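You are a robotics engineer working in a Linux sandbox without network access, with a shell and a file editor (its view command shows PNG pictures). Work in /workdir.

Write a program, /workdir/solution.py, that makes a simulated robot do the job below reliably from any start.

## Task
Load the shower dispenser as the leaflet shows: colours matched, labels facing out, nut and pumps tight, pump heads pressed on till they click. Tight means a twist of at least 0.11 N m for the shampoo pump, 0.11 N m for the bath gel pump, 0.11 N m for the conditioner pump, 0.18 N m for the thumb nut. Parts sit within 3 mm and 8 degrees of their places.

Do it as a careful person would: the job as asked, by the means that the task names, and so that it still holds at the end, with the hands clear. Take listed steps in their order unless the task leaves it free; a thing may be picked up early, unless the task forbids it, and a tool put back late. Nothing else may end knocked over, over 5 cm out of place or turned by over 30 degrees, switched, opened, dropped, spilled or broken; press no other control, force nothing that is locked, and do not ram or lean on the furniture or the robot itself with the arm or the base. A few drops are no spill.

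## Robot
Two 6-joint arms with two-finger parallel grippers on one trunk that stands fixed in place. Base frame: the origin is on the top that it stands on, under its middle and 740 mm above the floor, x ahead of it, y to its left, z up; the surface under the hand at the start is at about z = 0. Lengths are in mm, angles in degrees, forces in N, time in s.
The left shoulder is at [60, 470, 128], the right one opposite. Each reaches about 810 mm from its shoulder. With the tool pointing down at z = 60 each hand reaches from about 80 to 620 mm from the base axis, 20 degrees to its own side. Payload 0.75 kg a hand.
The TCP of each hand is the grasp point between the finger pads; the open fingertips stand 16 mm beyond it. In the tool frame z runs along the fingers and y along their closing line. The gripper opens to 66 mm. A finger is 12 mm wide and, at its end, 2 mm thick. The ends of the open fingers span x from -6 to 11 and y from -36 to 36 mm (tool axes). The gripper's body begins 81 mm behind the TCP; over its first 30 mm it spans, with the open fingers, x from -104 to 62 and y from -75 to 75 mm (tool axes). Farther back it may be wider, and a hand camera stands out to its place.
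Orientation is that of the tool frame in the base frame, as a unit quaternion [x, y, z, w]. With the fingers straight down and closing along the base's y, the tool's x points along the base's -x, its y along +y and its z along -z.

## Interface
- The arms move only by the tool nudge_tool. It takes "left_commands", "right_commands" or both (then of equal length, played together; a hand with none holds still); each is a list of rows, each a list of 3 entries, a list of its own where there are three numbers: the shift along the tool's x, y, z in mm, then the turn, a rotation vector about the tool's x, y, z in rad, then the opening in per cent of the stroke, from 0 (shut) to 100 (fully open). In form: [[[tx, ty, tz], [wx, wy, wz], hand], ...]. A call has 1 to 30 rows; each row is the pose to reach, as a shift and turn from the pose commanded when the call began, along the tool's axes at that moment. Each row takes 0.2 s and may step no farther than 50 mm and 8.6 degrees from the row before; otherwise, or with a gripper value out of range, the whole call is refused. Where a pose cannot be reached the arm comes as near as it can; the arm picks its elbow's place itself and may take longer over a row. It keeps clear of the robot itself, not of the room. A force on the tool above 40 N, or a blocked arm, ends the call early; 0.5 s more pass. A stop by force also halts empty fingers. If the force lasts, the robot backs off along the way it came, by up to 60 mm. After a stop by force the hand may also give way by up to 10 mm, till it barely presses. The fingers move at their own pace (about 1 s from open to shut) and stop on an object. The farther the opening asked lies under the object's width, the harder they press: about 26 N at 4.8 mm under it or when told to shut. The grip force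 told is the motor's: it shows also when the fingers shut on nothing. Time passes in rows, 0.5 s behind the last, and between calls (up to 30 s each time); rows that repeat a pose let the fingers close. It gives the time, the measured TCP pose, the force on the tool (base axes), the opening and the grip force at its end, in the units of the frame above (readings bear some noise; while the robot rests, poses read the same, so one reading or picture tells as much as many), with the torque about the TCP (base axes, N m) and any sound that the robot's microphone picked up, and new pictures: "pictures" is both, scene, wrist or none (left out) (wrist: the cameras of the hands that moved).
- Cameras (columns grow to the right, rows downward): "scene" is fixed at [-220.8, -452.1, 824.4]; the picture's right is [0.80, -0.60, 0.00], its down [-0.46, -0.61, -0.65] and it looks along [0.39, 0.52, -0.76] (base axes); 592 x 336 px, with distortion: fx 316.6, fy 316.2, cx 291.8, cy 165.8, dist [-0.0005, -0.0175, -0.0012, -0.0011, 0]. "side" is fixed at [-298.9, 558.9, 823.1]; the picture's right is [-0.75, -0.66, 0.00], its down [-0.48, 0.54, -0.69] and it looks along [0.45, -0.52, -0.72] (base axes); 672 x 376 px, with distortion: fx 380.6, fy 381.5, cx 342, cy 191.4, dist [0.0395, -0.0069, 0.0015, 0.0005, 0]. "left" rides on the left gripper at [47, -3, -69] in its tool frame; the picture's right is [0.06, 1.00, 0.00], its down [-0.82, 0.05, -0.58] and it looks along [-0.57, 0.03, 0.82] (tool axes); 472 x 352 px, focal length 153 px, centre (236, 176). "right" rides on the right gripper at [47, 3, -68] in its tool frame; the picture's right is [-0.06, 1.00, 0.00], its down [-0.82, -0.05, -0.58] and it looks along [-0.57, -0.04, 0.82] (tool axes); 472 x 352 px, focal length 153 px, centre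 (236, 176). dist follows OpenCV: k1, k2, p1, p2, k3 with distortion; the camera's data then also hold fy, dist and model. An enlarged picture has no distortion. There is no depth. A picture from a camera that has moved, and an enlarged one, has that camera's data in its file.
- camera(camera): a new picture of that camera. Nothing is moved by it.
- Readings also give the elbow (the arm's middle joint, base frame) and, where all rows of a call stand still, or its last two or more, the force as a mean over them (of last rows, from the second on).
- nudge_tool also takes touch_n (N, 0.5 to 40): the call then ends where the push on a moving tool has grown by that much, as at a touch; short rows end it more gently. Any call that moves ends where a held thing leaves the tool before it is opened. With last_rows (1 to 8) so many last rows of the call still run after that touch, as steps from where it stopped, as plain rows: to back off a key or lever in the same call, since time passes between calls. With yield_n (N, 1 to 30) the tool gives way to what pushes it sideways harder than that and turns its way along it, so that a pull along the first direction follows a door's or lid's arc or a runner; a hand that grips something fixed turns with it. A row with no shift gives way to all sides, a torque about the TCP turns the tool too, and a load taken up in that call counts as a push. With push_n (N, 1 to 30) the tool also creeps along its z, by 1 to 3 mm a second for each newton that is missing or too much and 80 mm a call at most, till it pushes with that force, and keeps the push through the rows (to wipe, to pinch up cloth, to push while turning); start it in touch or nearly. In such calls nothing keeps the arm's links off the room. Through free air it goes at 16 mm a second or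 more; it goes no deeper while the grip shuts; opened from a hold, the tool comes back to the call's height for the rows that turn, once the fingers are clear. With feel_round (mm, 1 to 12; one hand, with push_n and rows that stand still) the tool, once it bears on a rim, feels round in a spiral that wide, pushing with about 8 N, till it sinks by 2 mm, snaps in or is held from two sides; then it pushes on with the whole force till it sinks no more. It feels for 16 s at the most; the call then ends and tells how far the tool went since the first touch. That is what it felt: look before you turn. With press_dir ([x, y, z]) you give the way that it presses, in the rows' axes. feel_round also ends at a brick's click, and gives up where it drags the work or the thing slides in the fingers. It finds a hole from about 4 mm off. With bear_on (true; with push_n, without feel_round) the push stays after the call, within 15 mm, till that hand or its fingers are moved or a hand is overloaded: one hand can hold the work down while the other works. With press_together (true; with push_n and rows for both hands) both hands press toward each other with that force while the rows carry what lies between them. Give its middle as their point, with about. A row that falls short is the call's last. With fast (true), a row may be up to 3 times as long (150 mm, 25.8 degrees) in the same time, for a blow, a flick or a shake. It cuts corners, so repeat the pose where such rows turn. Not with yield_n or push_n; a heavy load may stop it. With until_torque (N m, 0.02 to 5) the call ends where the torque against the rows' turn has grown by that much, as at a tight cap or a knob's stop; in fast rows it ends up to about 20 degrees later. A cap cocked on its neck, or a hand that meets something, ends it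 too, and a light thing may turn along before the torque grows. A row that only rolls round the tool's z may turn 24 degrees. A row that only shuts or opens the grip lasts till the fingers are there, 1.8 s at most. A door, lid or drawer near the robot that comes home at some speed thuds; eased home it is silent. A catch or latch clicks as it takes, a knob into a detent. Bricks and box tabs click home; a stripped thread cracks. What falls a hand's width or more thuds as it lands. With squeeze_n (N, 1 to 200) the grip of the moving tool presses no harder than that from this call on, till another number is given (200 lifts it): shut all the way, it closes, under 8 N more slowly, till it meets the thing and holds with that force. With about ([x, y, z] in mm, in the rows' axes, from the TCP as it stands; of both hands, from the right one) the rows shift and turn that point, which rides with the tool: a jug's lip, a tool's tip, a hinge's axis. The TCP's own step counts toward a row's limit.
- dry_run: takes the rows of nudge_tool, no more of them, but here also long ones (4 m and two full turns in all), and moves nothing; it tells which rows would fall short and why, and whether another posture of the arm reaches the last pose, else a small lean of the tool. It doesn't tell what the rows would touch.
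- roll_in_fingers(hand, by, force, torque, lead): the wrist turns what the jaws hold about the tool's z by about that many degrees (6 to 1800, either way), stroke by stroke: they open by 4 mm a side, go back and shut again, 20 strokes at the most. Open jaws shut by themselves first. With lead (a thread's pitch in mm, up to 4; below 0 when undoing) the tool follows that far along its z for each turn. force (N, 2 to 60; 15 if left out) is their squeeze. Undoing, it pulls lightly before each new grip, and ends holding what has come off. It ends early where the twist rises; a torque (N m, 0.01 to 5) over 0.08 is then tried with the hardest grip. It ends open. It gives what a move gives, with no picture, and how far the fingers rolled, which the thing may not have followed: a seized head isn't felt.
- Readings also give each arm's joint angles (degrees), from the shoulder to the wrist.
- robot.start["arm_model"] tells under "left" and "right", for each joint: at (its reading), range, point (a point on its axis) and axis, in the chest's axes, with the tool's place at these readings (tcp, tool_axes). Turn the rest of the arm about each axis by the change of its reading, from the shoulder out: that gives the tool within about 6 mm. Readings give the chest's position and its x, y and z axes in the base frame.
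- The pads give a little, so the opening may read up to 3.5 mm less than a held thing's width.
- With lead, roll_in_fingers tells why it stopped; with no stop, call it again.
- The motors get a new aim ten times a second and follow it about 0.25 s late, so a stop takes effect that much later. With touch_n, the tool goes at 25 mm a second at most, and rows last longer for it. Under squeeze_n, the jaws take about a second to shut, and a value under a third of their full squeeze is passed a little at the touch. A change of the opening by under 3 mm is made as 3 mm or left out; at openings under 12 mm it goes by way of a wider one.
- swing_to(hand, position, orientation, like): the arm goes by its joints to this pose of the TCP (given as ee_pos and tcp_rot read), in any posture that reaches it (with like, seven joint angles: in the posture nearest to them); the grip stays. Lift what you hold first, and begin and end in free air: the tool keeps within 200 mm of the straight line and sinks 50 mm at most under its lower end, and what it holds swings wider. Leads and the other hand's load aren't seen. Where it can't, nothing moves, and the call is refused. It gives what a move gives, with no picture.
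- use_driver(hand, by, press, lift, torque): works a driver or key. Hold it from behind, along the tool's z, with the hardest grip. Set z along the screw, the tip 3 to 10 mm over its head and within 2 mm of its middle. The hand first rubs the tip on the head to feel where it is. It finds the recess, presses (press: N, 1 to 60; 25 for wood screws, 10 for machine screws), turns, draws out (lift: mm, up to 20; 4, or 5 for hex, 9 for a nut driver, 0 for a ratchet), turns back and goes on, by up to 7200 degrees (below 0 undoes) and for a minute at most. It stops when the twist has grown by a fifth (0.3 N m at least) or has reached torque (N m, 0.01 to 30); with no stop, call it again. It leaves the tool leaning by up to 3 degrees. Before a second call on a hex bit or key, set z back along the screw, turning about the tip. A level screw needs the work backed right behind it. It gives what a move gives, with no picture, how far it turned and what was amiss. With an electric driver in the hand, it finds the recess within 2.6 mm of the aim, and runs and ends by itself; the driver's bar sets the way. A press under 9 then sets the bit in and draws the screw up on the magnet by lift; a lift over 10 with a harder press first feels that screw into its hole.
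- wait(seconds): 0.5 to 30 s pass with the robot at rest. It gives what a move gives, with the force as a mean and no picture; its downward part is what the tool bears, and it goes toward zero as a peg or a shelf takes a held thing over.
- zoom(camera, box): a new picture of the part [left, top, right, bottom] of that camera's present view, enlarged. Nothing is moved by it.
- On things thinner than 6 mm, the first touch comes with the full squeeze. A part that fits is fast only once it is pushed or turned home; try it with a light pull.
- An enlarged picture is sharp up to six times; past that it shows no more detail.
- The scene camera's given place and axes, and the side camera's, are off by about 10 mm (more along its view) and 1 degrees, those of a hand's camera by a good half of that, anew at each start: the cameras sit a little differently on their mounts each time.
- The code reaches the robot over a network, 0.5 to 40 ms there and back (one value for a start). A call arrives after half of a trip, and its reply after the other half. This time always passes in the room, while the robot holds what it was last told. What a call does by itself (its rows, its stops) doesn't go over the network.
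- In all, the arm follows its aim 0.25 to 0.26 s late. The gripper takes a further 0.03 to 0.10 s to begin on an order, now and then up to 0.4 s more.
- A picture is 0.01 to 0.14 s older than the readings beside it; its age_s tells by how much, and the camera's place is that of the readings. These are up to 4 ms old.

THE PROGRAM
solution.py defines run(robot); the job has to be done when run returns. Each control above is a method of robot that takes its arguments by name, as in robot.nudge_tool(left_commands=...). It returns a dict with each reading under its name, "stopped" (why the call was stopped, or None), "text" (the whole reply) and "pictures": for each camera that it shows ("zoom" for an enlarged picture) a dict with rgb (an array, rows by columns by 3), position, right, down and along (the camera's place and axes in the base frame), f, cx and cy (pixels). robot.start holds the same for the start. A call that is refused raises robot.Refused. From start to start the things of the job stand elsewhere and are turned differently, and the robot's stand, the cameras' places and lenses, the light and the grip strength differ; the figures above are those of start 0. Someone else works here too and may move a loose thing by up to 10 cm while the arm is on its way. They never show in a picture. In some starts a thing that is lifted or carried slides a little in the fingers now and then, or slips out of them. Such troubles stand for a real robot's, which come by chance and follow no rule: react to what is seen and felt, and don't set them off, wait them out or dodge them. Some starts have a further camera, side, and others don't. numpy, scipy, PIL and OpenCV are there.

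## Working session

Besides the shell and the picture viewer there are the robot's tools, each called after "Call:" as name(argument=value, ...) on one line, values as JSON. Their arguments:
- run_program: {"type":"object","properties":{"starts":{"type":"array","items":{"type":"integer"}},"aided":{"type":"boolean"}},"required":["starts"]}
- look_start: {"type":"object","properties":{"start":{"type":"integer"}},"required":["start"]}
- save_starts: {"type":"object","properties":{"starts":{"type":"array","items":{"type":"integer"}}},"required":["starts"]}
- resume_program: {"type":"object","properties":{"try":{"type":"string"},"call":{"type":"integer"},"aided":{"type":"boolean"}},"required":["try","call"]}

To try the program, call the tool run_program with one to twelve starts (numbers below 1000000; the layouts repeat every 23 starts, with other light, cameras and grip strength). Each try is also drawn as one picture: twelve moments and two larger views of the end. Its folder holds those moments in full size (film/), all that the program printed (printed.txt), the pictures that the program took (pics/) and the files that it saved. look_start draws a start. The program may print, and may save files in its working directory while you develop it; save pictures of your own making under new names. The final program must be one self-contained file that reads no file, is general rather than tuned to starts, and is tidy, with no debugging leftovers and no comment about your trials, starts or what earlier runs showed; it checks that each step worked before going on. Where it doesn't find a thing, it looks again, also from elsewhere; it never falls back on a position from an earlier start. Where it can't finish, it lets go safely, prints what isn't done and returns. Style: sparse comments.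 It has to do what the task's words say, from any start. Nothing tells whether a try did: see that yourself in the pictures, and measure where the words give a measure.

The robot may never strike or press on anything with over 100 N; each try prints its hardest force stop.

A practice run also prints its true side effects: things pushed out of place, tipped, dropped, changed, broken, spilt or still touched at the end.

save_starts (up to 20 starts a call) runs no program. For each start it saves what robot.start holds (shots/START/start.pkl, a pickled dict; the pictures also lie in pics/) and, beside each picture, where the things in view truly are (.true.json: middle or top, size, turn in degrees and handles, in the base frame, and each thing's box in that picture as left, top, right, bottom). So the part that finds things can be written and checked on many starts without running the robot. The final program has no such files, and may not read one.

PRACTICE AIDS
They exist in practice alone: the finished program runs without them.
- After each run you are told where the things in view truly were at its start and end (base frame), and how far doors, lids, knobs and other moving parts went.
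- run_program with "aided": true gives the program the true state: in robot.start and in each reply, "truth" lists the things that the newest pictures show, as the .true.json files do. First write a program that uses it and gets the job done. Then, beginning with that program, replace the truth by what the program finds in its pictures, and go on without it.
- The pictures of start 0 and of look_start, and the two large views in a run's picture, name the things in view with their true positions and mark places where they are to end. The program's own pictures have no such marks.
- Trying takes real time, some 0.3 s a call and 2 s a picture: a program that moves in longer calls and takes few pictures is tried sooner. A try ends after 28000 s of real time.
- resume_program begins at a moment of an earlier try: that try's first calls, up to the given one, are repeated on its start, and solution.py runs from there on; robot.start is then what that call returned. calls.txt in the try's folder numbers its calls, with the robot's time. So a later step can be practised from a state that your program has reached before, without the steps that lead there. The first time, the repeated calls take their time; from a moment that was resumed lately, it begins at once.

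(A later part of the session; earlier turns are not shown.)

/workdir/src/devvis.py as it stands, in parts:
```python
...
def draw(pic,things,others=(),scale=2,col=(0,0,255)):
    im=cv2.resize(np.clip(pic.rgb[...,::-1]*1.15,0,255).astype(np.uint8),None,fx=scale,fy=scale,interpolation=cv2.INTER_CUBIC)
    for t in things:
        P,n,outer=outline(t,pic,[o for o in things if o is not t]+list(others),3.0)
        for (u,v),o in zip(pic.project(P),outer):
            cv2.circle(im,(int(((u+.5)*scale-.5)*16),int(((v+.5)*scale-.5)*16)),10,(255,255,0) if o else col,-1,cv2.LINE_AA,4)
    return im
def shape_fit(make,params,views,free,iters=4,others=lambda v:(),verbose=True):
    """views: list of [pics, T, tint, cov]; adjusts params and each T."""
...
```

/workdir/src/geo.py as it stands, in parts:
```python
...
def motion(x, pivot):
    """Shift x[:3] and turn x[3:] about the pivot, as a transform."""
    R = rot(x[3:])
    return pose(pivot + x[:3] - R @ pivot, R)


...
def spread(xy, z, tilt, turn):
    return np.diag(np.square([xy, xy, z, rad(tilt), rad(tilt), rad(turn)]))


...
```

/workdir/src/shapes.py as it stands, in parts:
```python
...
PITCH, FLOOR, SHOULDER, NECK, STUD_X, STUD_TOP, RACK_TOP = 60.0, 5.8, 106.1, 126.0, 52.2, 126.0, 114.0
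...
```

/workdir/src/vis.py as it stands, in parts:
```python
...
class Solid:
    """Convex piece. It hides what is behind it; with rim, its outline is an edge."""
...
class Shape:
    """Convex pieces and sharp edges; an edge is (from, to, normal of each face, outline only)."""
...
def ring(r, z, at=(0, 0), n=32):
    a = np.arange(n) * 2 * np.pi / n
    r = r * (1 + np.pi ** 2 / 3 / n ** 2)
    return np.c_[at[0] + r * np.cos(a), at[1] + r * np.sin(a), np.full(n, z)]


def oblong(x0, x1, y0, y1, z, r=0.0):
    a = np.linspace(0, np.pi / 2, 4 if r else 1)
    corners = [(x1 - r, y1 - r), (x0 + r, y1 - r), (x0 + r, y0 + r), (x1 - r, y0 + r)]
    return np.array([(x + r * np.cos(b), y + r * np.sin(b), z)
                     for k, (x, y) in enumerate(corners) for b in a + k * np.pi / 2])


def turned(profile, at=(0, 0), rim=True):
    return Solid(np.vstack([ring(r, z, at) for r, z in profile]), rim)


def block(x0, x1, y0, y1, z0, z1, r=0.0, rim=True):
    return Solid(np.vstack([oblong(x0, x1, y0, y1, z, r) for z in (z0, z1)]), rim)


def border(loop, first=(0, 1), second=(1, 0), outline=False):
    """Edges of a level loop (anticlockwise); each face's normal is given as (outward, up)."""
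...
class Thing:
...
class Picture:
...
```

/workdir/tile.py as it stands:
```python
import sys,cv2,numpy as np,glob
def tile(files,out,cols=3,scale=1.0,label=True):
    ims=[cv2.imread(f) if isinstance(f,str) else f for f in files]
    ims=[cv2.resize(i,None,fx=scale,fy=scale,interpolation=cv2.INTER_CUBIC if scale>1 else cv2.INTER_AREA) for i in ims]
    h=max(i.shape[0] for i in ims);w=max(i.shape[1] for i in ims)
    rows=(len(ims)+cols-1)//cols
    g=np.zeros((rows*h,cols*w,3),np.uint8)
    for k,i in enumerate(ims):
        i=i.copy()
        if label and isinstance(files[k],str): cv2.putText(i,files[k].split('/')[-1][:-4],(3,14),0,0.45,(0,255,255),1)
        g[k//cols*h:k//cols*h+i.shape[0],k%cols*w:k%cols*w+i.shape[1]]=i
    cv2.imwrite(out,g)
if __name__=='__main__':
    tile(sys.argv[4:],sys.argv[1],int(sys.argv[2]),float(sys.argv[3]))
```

View /workdir/tmp/a.png

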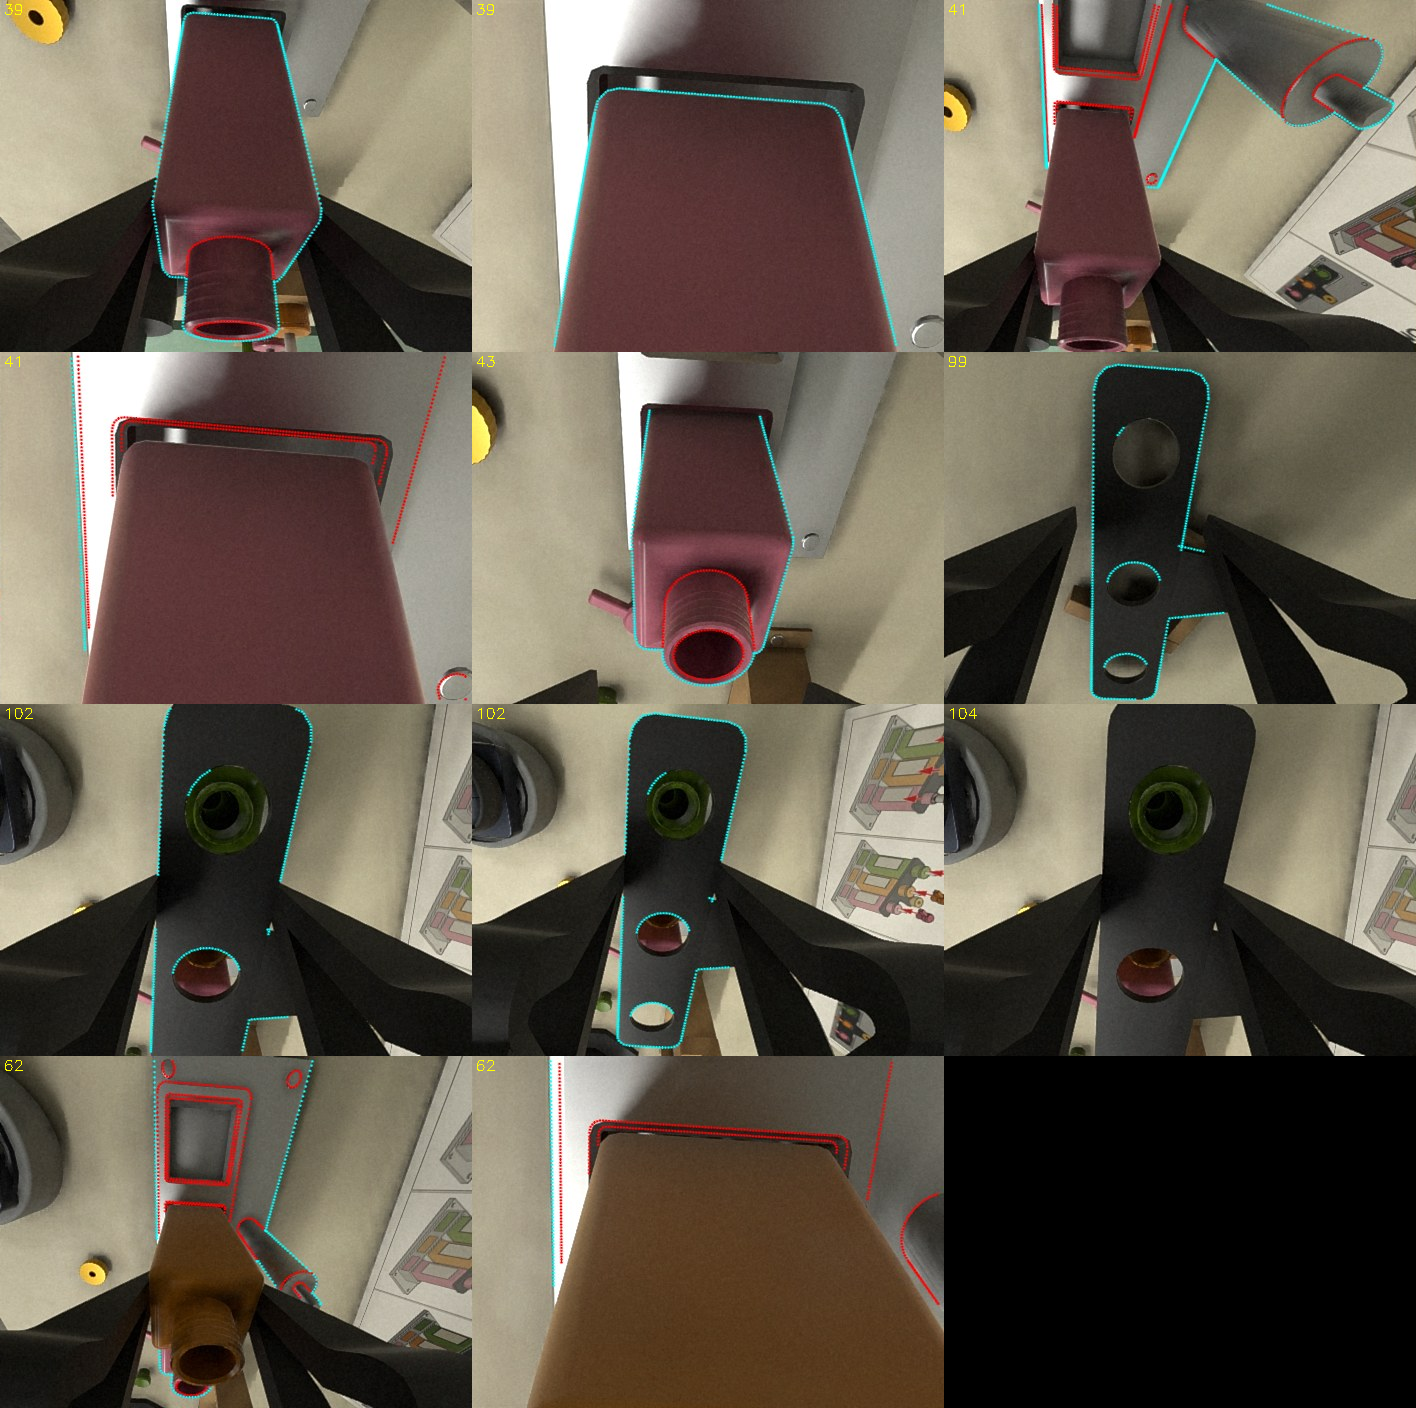

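```bash
cd /workdir; cat > tmp/refit.py <<'EOF'
import sys,pickle,re; sys.path[:0]=['src','.','tmp']
from shapes import *
from devvis import *
from tile import tile
np.set_printoptions(suppress=True,linewidth=200,precision=2)
def load(run,who,tints=None,least=0.7):
    for l in open(f'runs/{run}/log.txt'):
        m=re.search(r'fit#(\d+) (\w+) (\w+) (R?) +([\d.]+)',l)
        if m and m[2] in who and (tints is None or m[3] in tints) and float(m[5])>least:
            th,pp,cov,piv,oth,rough,x=pickle.load(open(f'runs/{run}/fits/{int(m[1]):03d}.pkl','rb')); pics=[]
            for rgb,T,f,c,tb in pp:
                p=Picture(dict(rgb=rgb,f=f,cx=c[0]+.5,cy=c[1]+.5,position=T[:3,3],right=T[:3,0],down=T[:3,1],along=T[:3,2]),tb); pics.append(p)
            D=motion(x,piv)
            yield int(m[1]),m[4],pics,[Thing(s,D@T,t) for T,t,s in th],[Thing(s,T,t) for T,t,s in oth]
def base(d):
    wide,long,top,rim,bore,low=[d[k] for k in 'wide long top rim bore low'.split()]; pt=d['pt']; X=d['px']
    solids=[block(d['pf'],d['pb'],-d['pl'],d['pl'],d['p0'],pt,1),turned([(d['pr'],pt),(d['pr'],d['pz']-.4),(d['pr']-.4,d['pz'])],(X,0)),turned([(d['sr'],d['pz']),(d['sr'],d['sz']-.6),(d['sr']-.6,d['sz'])],(X,0))]
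    solids+=[turned([(d['cr'],pt),(d['cr'],d['cz'])],(x,y)) for x in(d['c0'],d['c1']) for y in(-d['cy'],d['cy'])]
    walls=[(bore,wide,3-long,long-3),(3-wide,wide-3,PITCH+bore,long),(-wide,wide,bore,PITCH-bore)]
    for s in 1,-1:
        for box,bevel in zip(walls,(rim-bore)*np.array([[1,0,0,0],[0,0,1,0],[0,0,1,-1]])):
            solids.append(Solid(np.vstack([oblong(*box,pt),oblong(*box,low),oblong(*(box+bevel),top)])*[s,s,1],False))
    edges=border(ring(d['pr'],d['pz'],(X,0)))+border(oblong(-wide,wide,-long,long,top,5))
    for y in -PITCH,0,PITCH:
        edges+=border(oblong(-rim,rim,y-rim,y+rim,top,2),(0,1),(-.8,.6))+border(oblong(-bore,bore,y-bore,y+bore,low,1.5),(-.8,.6),(-1,0))
    return Shape(solids,edges)
if __name__=='__main__':
    d=dict(wide=28.4,long=88.3,top=31.8,rim=23.2,bore=21.8,low=29.3,pt=5.8,p0=0,px=52.2,pf=-33,pb=70,pl=109.5,pr=8.9,pz=110,sr=2.6,sz=126,cr=3.8,cz=8,c0=-23.6,c1=60.5,cy=100)
    V=[]
    for n,r,pics,th,oth in load('012_start4',('see_base','home','check'),('None',)):
        if len(V)%1==0 and (n<23 or n in(32,38,41,42,53,59,62,63)): V.append([pics[-1:] if n<23 else pics,th[0].T,None,spread(3,3,1,1),oth+th[1:]])
    print(len(V)); d=shape_fit(base,d,V,[k for k in d if k!='top'],iters=5,others=lambda v:v[4],verbose=False); print({k:float(v) for k,v in d.items()})
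    tile([draw(p,[Thing(base(d),v[1])],v[4],1) for v in V[4:7]+V[-6:-3] for p in v[0]],'tmp/a.png',3)
EOF
time python3 tmp/refit.py
```

```text
22
{'wide': 28.88, 'long': 88.02, 'top': 31.8, 'rim': 23.04, 'bore': 22.58, 'low': 28.98, 'pt': 6.31, 'p0': 2.27, 'px': 52.68, 'pf': -32.19, 'pb': 69.58, 'pl': 109.01, 'pr': 8.85, 'pz': 110.7, 'sr': 2.79, 'sz': 126.12, 'cr': 4.0, 'cz': 6.25, 'c0': -23.68, 'c1': 60.69, 'cy': 99.66}
real	0m36.409s
user	0m42.667s
sys	0m0.933s
```

View /workdir/tmp/a.png

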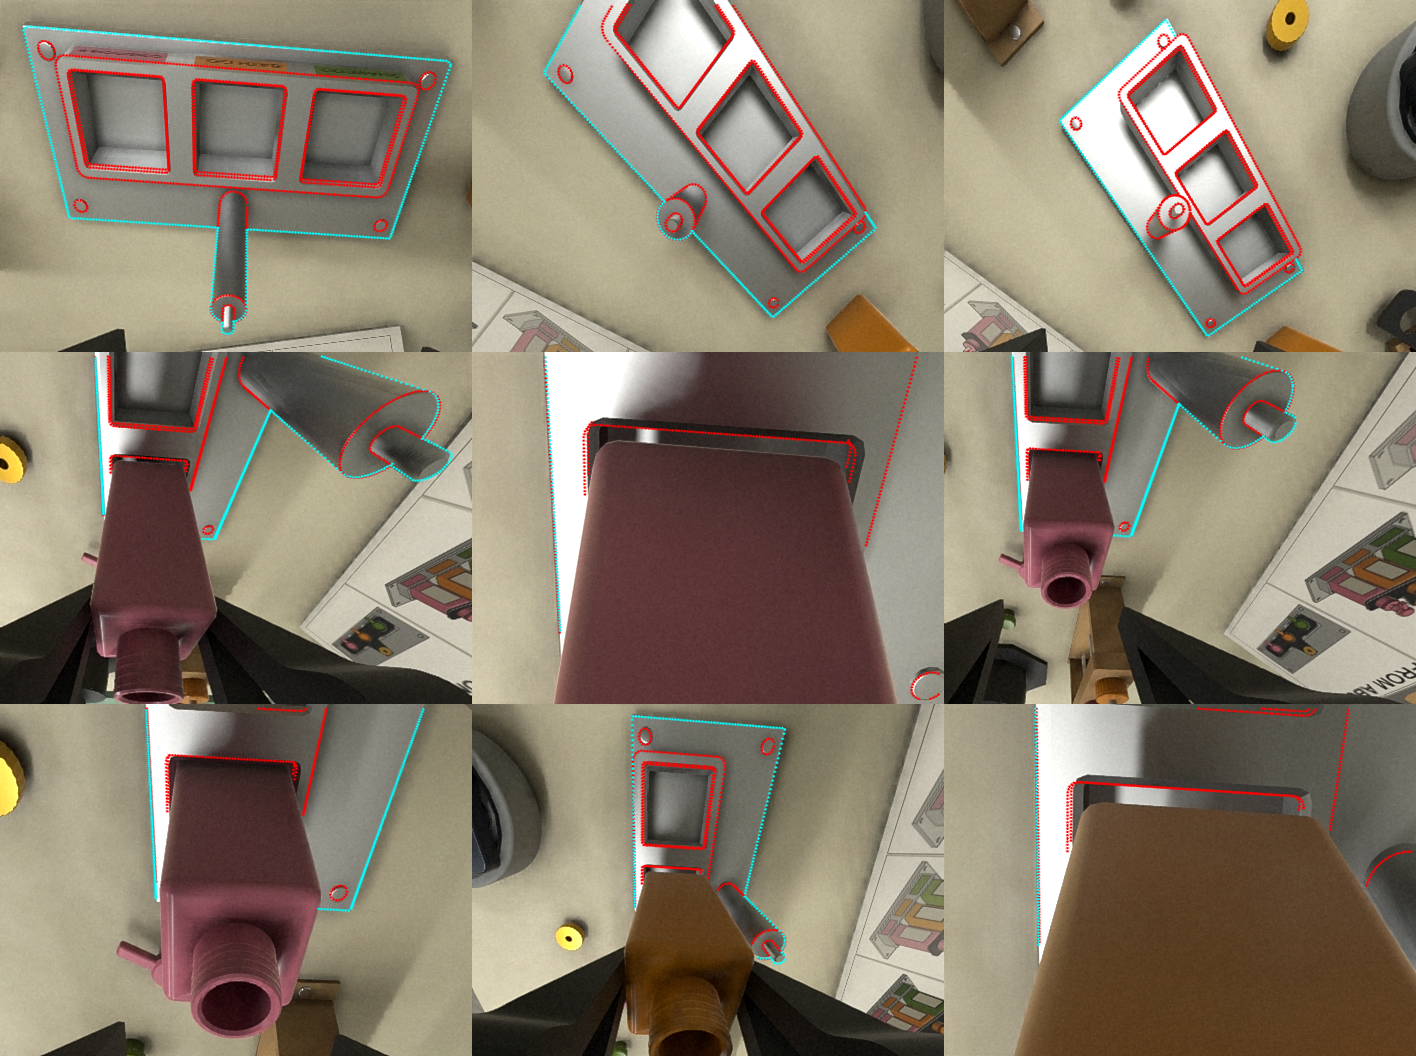

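```bash
cd /workdir; ls; ls src tmp runs; wc -l src/*.py; cat solution.py
```

```text
exp
pics
runs
shots
solution.py
src
start0
tile.py
tmp
runs:
003_start1
004_start1
005_start10
006_start0
007_start0
008_start0
008_start1
008_start9
009_start0
009_start22
009_start4
010_start0
011_start1
011_start10
011_start11
011_start18
011_start21
011_start22
011_start3
011_start5
012_start4

src:
__pycache__
arm.py
calib.py
cell.py
dev.py
devlog.py
devvis.py
find.py
geo.py
job.py
kin.py
shapes.py
vis.py

tmp:
a.png
b.png
ba.py
base1.pkl
base1.py
base2.pkl
base2.py
cal1.py
col.py
fing1.py
fing2.py
fing3.py
fits.py
h.png
hand1.py
lay.py
lk.py
n.png
p.png
parts0.py
pole.py
refit.py
resp.py
showlog.py
stiff.py
t_base.py
t_cal.py
t_col.py
t_find.py
t_mask.py
t_rest.py
tri.py
var.py
y.png
zooms.py
  240 src/arm.py
  103 src/calib.py
  204 src/cell.py
   74 src/dev.py
   10 src/devlog.py
   41 src/devvis.py
   65 src/find.py
   94 src/geo.py
  227 src/job.py
   35 src/kin.py
   97 src/shapes.py
  324 src/vis.py
 1514 total
import sys; sys.path.insert(0,'/workdir/src')
import dev
from dev import *
dev.SAVE=2
def run(robot):
    t0=time.time(); j=begin(robot)
    try:
        j.survey(); checkpoint(j,'survey'); log(j.pocket,j.calib.x[24:],deg(j.calib.x[:6]),deg(j.calib.x[12:18]))
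        for key in j.steps(): j.do(key); checkpoint(j,key[0]+'_'+key[1])
    except Exception: log(traceback.format_exc()); print(traceback.format_exc()[-600:])
    print('real',round(time.time()-t0),'in calls',round(j.robot.spent))
```

```bash
cd /workdir; cat src/geo.py src/vis.py
```

```text
import functools
import itertools
from types import SimpleNamespace

import cv2
import numpy as np
from scipy.spatial import ConvexHull, cKDTree
from scipy.spatial.transform import Rotation

rad, deg, norm = np.radians, np.degrees, np.linalg.norm


# ---------------------------------------------------------------- geometry

def rot(v):
    return cv2.Rodrigues(np.asarray(v, float))[0]


def rotvec(R):
    return Rotation.from_matrix(R).as_rotvec()


def rx(a):
    return rot([a, 0, 0])


def ry(a):
    return rot([0, a, 0])


def rz(a):
    return rot([0, 0, a])


def pose(p=(0, 0, 0), R=None):
    T = np.eye(4)
    T[:3, 3] = p
    if R is not None:
        T[:3, :3] = R
    return T


def inv(T):
    return pose(-T[:3, :3].T @ T[:3, 3], T[:3, :3].T)


def apply(T, P):
    return np.asarray(P, float) @ T[:3, :3].T + T[:3, 3]


def shifted(T, d):
    return pose(T[:3, 3] + d, T[:3, :3])


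def motion(x, pivot):
    """Shift x[:3] and turn x[3:] about the pivot, as a transform."""
    R = rot(x[3:])
    return pose(pivot + x[:3] - R @ pivot, R)


def gap(A, B):
    """Shift and turn that take pose B to pose A."""
    return np.r_[A[:3, 3] - B[:3, 3], rotvec(A[:3, :3] @ B[:3, :3].T)]


def skew(v):
    return np.array([[0, -v[2], v[1]], [v[2], 0, -v[0]], [-v[1], v[0], 0]])


def lever(d):
    """Refers a small shift and turn to a point that lies d farther on."""
    A = np.eye(6)
    A[:3, 3:] = -skew(d)
    return A


def spread(xy, z, tilt, turn):
    return np.diag(np.square([xy, xy, z, rad(tilt), rad(tilt), rad(turn)]))


def heading(T):
    return np.arctan2(T[1, 0], T[0, 0])


def lean(T):
    return deg(np.arccos(np.clip(T[2, 2], -1, 1)))


def wrap(a):
    return (a + np.pi) % (2 * np.pi) - np.pi


def ramp(x, lo, hi):
    return np.clip((x - lo) / (hi - lo), 0, 1)
from geo import *


# ---------------------------------------------------------------- shapes

class Solid:
    """Convex piece. It hides what is behind it; with rim, its outline is an edge."""

    def __init__(self, points, rim=True):
        self.points, self.rim = np.asarray(points, float), rim
        self.planes = np.unique(ConvexHull(self.points).equations.round(4), axis=0)
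        self.mid = (self.points.min(0) + self.points.max(0)) / 2
        self.radius = norm(self.points - self.mid, axis=1).max()

    def crossed(self, eye, P, grow):
        """Where the rays from the eye (0) to the points (1) enter it; inf if they miss."""
        out = np.full(len(P), np.inf)
        d = P - eye
        near = norm(np.cross(d, self.mid - eye), axis=1) < (self.radius + grow + 1) * norm(d, axis=1)
        if near.any():
            rate = d[near] @ self.planes[:, :3].T
            t = (grow - self.planes[:, :3] @ eye - self.planes[:, 3]) / np.where(abs(rate) < 1e-9, 1e-9, rate)
            enter, leave = np.where(rate < -1e-9, t, 0).max(1), np.where(rate >= -1e-9, t, np.inf).min(1)
            out[near] = np.where(enter < leave, enter, np.inf)
        return out


class Shape:
    """Convex pieces and sharp edges; an edge is (from, to, normal of each face, outline only)."""

    def __init__(self, solids, edges=(), flat=False):
        self.solids, self.flat = solids, flat
        self.edges = np.array([np.hstack(e) for e in edges]).reshape(-1, 13)
        self.points = np.vstack([s.points for s in solids])

    def distance(self, P):
        """At most the distance of each point from the shape; below zero inside it."""
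        out = np.full(len(P), np.inf)
        for s in self.solids:
            d = norm(P - s.mid, axis=1) - s.radius
            near = d < 30
            d[near] = np.maximum(d[near], (P[near] @ s.planes[:, :3].T + s.planes[:, 3]).max(1))
            out = np.minimum(out, d)
        return out

    def cloud(self, count, near=-np.inf, far=0.0):
        """Scattered points at a distance between near and far."""
        pad = np.array([far, far, 0])
        P = np.random.default_rng(0).uniform(self.points.min(0) - pad, self.points.max(0) + pad, (20 * count, 3))
        d = self.distance(P)
        return P[(d > near) & (d < far)][:count]


def ring(r, z, at=(0, 0), n=32):
    a = np.arange(n) * 2 * np.pi / n
    r = r * (1 + np.pi ** 2 / 3 / n ** 2)
    return np.c_[at[0] + r * np.cos(a), at[1] + r * np.sin(a), np.full(n, z)]


def oblong(x0, x1, y0, y1, z, r=0.0):
    a = np.linspace(0, np.pi / 2, 4 if r else 1)
    corners = [(x1 - r, y1 - r), (x0 + r, y1 - r), (x0 + r, y0 + r), (x1 - r, y0 + r)]
    return np.array([(x + r * np.cos(b), y + r * np.sin(b), z)
                     for k, (x, y) in enumerate(corners) for b in a + k * np.pi / 2])


def turned(profile, at=(0, 0), rim=True):
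    return Solid(np.vstack([ring(r, z, at) for r, z in profile]), rim)


def block(x0, x1, y0, y1, z0, z1, r=0.0, rim=True):
    return Solid(np.vstack([oblong(x0, x1, y0, y1, z, r) for z in (z0, z1)]), rim)


def border(loop, first=(0, 1), second=(1, 0), outline=False):
    """Edges of a level loop (anticlockwise); each face's normal is given as (outward, up)."""
    edges = []
    for a, b in zip(loop, np.roll(loop, -1, 0)):
        out = np.cross(b - a, [0, 0, 1]) / norm(b - a)
        edges.append((a, b, *(n[0] * out + [0, 0, n[1]] for n in (first, second)), outline))
    return edges


class Thing:
    def __init__(self, shape, T, tint=None):
        self.shape, self.T, self.tint = shape, T, tint

    def at(self, T):
        return Thing(self.shape, T, self.tint)

    def corners(self):
        return apply(self.T, self.shape.points)

    def hides(self, eye, P, grow):
        Ti = inv(self.T)
        eye, P = apply(Ti, eye), apply(Ti, P)
        return np.min([s.crossed(eye, P, grow) for s in self.shape.solids], 0) < 1

    def distance(self, P):
        return self.shape.distance(apply(inv(self.T), P)).min()


# ---------------------------------------------------------------- pictures

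def table_colour(images):
    """Log red/green, green/blue and brightness of the commonest light colour."""
    c = np.log(np.concatenate([cv2.blur(np.float32(im), (3, 3))[:150:2, ::2].reshape(-1, 3) for im in images]) + 4)
    c = np.c_[c[:, 0] - c[:, 1], c[:, 1] - c[:, 2], c.max(1)]
    c = c[c[:, 2] > np.percentile(c[:, 2], 45)]
    usual = np.median(c, 0)
    return np.median(c[norm(c[:, :2] - usual[:2], axis=1) < 0.08], 0)


def edge_field(rgb, blur):
    """Edge directions as doubled angles, so that dark-to-light and light-to-dark add up."""
    grey = np.log(cv2.GaussianBlur(rgb.mean(2), (0, 0), 0.7) + 25)
    g = cv2.Sobel(grey, cv2.CV_32F, 1, 0) + 1j * cv2.Sobel(grey, cv2.CV_32F, 0, 1)
    g = g * g / (abs(g) ** 2 + 0.1)
    return cv2.GaussianBlur(np.float32(np.dstack([g.real, g.imag])), (0, 0), blur)


class Picture:
    def __init__(self, data, table=(0.07, 0.19, 4.9)):
        self.rgb = np.asarray(data['rgb'], np.float32)
        self.h, self.w = self.rgb.shape[:2]
        self.f, self.centre = data['f'], np.array([data['cx'], data['cy']]) - 0.5
        self.T = pose(data['position'], Rotation.from_matrix(np.c_[data['right'], data['down'], data['along']]).as_matrix())
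        self.table, self.masks = table, {}

    @property
    def eye(self):
        return self.T[:3, 3]

    def project(self, P):
        c = apply(inv(self.T), P)
        return self.centre + self.f * c[..., :2] / np.maximum(c[..., 2:], 1)

    def ray(self, uv):
        uv = (np.asarray(uv, float) - self.centre) / self.f
        return np.concatenate([uv, np.ones_like(uv[..., :1])], -1) @ self.T[:3, :3].T

    def on_level(self, uv, z):
        d = self.ray(uv)
        return self.eye + d * (z - self.eye[2]) / np.minimum(d[..., 2:], -1e-3)

    def inside(self, uv, margin=2):
        return (uv >= margin).all(-1) & (uv[..., 0] < self.w - 1 - margin) & (uv[..., 1] < self.h - 1 - margin)

    def sample(self, image, uv):
        uv = np.asarray(uv, np.float32)
        return cv2.remap(image, uv[..., 0], uv[..., 1], cv2.INTER_LINEAR, borderMode=cv2.BORDER_REPLICATE)

    def chroma(self):
        """Log red/green, green/blue and brightness, each against the table's."""
        if 'chroma' not in self.masks:
            c = np.log(cv2.GaussianBlur(self.rgb, (0, 0), 0.8) + 4)
            self.masks['chroma'] = (c[..., 0] - c[..., 1] - float(self.table[0]), c[..., 1] - c[..., 2] - float(self.table[1]),
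                                    c.max(2) - float(self.table[2]))
        return self.masks['chroma']

    def mask(self, tint):
        if tint not in self.masks:
            a, b, light = self.chroma()
            redder = a - 0.28 * np.minimum(b, 1)
            self.masks[tint] = np.float32({
                'green': lambda: ramp(0.35 * b - a, 0.06, 0.3) * ramp(-a, 0, 0.06) * ramp(b, -0.05, 0.1),
                'orange': lambda: ramp(a + 0.35 * b, 0.1, 0.6) * ramp(b, 0, 0.12) * ramp(redder, 0, 0.08),
                'pink': lambda: ramp(a, 0.08, 0.3) * ramp(0.3 * a - b, 0, 0.1),
                'brass': lambda: ramp(b, 0.15, 0.55) * ramp(a, -0.05, 0) * ramp(-redder, -0.09, -0.02),
                'wood': lambda: ramp(a, 0.06, 0.15) * ramp(b, 0.05, 0.15) * ramp(-b, -0.6, -0.4),
                'black': lambda: 0.45 * ramp(-light, 0.3, 1.6) * ramp(-b, -0.6, -0.4) + 0.55 * ramp(-np.hypot(a, b + 0.15), -0.5, -0.3)
                * np.maximum(ramp(-b, 0.04, 0.13) * ramp(-a, -0.12, -0.05) * ramp(-light, 0, 0.4), ramp(-light, 1, 1.4)),
            }[tint]())
        return self.masks[tint]


# ---------------------------------------------------------------- fitting shapes to pictures

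def outline(thing, pic, others=(), step=4.0):
    """Visible edge points of a thing, their normals in the picture, and which border on the background."""
    shape, eye = thing.shape, apply(inv(thing.T), pic.eye)
    e = shape.edges
    first, second = (((eye - e[:, :3]) * e[:, k:k + 3]).sum(1) > 0 for k in (6, 9))
    keep = np.where(e[:, 12] > 0, first != second, first | second)
    A, B, outer = [e[keep, :3]], [e[keep, 3:6]], [e[keep, 12] > 0]
    away = [e[keep, 6:9] + e[keep, 9:12]]
    for s in shape.solids:
        P = apply(thing.T, s.points)
        if s.rim and ((P - pic.eye) @ pic.T[:3, 2]).min() > 5:
            loop = s.points[cv2.convexHull(np.float32(pic.project(P)), returnPoints=False)[:, 0]]
            A, B = A + [loop], B + [np.roll(loop, -1, 0)]
            outer, away = outer + [np.ones(len(loop), bool)], away + [(loop + B[-1]) / 2 - s.mid]
    A, B, outer, away = (np.concatenate(x) for x in (A, B, outer, away))
    a, b = pic.project(apply(thing.T, A)), pic.project(apply(thing.T, B))
    length = np.minimum(norm(b - a, axis=1), 900)
    ends = np.cumsum(length)
    if not len(ends) or ends[-1] < 2 * step:
        return np.zeros((0, 3)), np.zeros((0, 2)), np.zeros(0, bool)
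    along = np.arange(step / 2, ends[-1], step)
    i = np.searchsorted(ends, along)
    Q = B[i] + (A[i] - B[i]) * ((ends[i] - along) / length[i])[:, None]
    P = apply(thing.T, Q)
    uv = pic.project(P)
    normal = (b - a)[i][:, ::-1] * [1, -1] / norm((b - a)[i], axis=1)[:, None]
    side = (pic.project(apply(thing.T, Q + 0.01 * away[i])) - uv) * normal
    normal *= np.where(side.sum(1) < 0, -1, 1)[:, None]
    ok = pic.inside(uv, 4) & ((P - pic.eye) @ pic.T[:3, 2] > 10)
    P, Q, normal, outer = P[ok], Q[ok], normal[ok], outer[i][ok]
    ok = np.ones(len(P), bool)
    if len(P) and not shape.flat:
        enter = np.min([s.crossed(eye, Q, -0.3) for s in shape.solids], 0)
        ok, outer = enter > 1, outer & np.isinf(enter)
    for other in others:
        if ok.any():
            ok[ok] = ~other.hides(pic.eye, P[ok], 0.7)
    return P[ok], normal[ok], outer[ok]


def pixel_rates(pic, P, pivot):
    """Change of each point's pixel with a shift and turn about the pivot: n x 2 x 6."""
    c = apply(inv(pic.T), P)
    R = pic.T[:3, :3].T
    G = pic.f / c[:, 2, None, None] * (R[None, :2] - (c[:, :2] / c[:, 2:])[:, :, None] * R[None, 2:])
    return np.concatenate([G, np.cross((P - pivot)[:, None], G)], 2)


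def edge_peaks(pic, uv, normal, outer, tint, reach):
    """The likeliest edges across each point: their offsets and weights, n x 4."""
    s = np.arange(-reach - 1, reach + 1.01, 0.5)
    line = uv[:, None] + s[None, :, None] * normal[:, None]
    along = normal[:, None, ::-1] * [1, -1]
    c = sum(pic.sample(pic.rgb, line + k * along) for k in (-1.3, 0, 1.3)) / 3
    c = cv2.GaussianBlur(c, (7, 1), 1.0)
    g = norm(c[:, 2:] - c[:, :-2], axis=2)
    lo, mid, hi = g[:, :-2], g[:, 1:-1], g[:, 2:]
    s = s[2:-2]
    contrast = mid / (30 + c[:, 2:-2].mean(2))
    weight = ramp(contrast, 0.025, 0.16) * (mid > lo) * (mid >= hi)
    if tint:
        within, beyond = (pic.sample(pic.mask(tint), line[:, 2:-2] + k * normal[:, None]) for k in (-2.5, 2.5))
        ends = 2 * ramp(within - beyond, 0.05, 0.45) * (1 - 0.7 * ramp(beyond, 0.45, 0.85))
        weight = weight * (0.03 + np.where(outer[:, None], ends, 0.6 * np.maximum(within, beyond)))
    offset = s + 0.25 * (hi - lo) / np.maximum(2 * mid - lo - hi, 1e-3)
    best = np.argsort(-weight * np.exp(-0.5 * (s / reach) ** 2), 1)[:, :4]
    return np.take_along_axis(offset, best, 1), np.take_along_axis(weight, best, 1)


class Fit:
    """move: correction of the things; cov: its covariance at the pivot; share: part of the edges found."""

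    def __init__(self, x, pivot, cov, info, share, count):
        self.x, self.pivot, self.cov, self.info, self.share, self.count = x, pivot, cov, info, share, count
        self.move = motion(x, pivot)


def rough_fit(things, pics, cov, pivot, others=(), tries=300):
    """Search the whole spread for the move that best lays the outlines round their colour."""
    rng = np.random.default_rng(0)
    x, scatter = np.zeros(6), np.linalg.cholesky(cov)
    prior, best = np.linalg.inv(cov), 0.0
    for stage in range(4):
        trials = x + np.vstack([np.zeros(6), rng.normal(size=(tries, 6)) @ scatter.T])
        R = Rotation.from_rotvec(trials[:, 3:]).as_matrix()
        score, count = np.zeros(len(trials)), 0
        D = motion(x, pivot)
        for pic in pics:
            for thing in things:
                P, normal, outer = outline(thing.at(D @ thing.T), pic, others, 5.0)
                keep = np.flatnonzero(outer | (thing.tint is None))
                keep = keep[::1 + len(keep) // 160]
                if len(keep) < 5:
                    continue
                P, normal = apply(inv(D), P[keep]), normal[keep]
                uv = pic.project((P - pivot) @ R.transpose(0, 2, 1) + pivot + trials[:, None, :3])
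                blur = float(np.clip(0.3 * norm(uv.std(0), axis=1).mean(), 1.2, 0.25 * norm(uv[0].std(0)) + 1.2))
                if thing.tint:
                    m = cv2.GaussianBlur(pic.mask(thing.tint), (0, 0), blur)
                    score += (pic.sample(m, uv - 1.5 * blur * normal) - pic.sample(m, uv + 1.5 * blur * normal)).sum(1)
                else:
                    doubled = np.c_[normal[:, 0] ** 2 - normal[:, 1] ** 2, 2 * normal.prod(1)]
                    score += 2 * (pic.sample(edge_field(pic.rgb, 0.5 * blur), uv) * doubled).sum((1, 2))
                count += len(keep)
        if not count:
            return np.zeros(6), 0.0
        score = score / count - 0.004 * ((trials @ prior) * trials).sum(1)
        elite = trials[np.argsort(-score)[:12]]
        x, best = elite[:3].mean(0) if stage else elite[0], score.max()
        scatter = np.linalg.cholesky(0.8 * np.cov(elite.T) + 0.12 * scatter @ scatter.T)
    return x, best


def fit(things, pics, cov, pivot=None, others=(), rough=False, width=None):
    """Move a rigid group of things so that its edges lie on those in the pictures."""
    pivot = things[0].T[:3, 3].copy() if pivot is None else np.asarray(pivot, float)
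    x = rough_fit(things, pics, cov, pivot, others)[0] if rough else np.zeros(6)
    prior = np.linalg.inv(cov)
    info, share, count = np.zeros((6, 6)), 0.0, 0
    for stage in range(3):
        D = motion(x, pivot)
        group = [t.at(D @ t.T) for t in things]
        rows = []
        for pic in pics:
            for t in group:
                P, normal, outer = outline(t, pic, [o for o in group if o is not t] + list(others))
                if len(P):
                    J = np.einsum('nk,nkj->nj', normal, pixel_rates(pic, P, pivot + x[:3]))
                    if width is None:
                        width = 3.0 if rough else float(np.clip(np.sqrt(((J @ cov) * J).sum(1)).mean(), 1.5, 12))
                    rows.append((J, *edge_peaks(pic, pic.project(P), normal, outer, t.tint, int(2.5 * width) + 2)))
        if not rows:
            return Fit(np.zeros(6), pivot, cov, np.zeros((6, 6)), 0.0, 0)
        J, offset, weight = (np.concatenate(v) for v in zip(*rows))
        count, dx = len(J), np.zeros(6)
        last = max(1.0, 0.45 * width) if stage < 2 else 0.8
        for sigma in np.geomspace(width, last, 8):
            miss = offset - (J @ dx)[:, None]
            w = weight * np.exp(-0.5 * (miss / sigma) ** 2)
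            w = w / (w.sum(1, keepdims=True) + 0.08) / (1 + count / 150)
            info = (J.T * w.sum(1)) @ J
            dx += np.linalg.solve(info + prior, J.T @ (w * miss).sum(1) - prior @ (x + dx))
        share = float((((abs(offset - (J @ dx)[:, None]) < 1.5) * weight).max(1) > 0.1).mean())
        x = np.r_[x[:3] + dx[:3], rotvec(rot(dx[3:]) @ rot(x[3:]))]
        width = max(1.3, last)
    return Fit(x, pivot, np.linalg.inv(info + prior), info, share, count)
```

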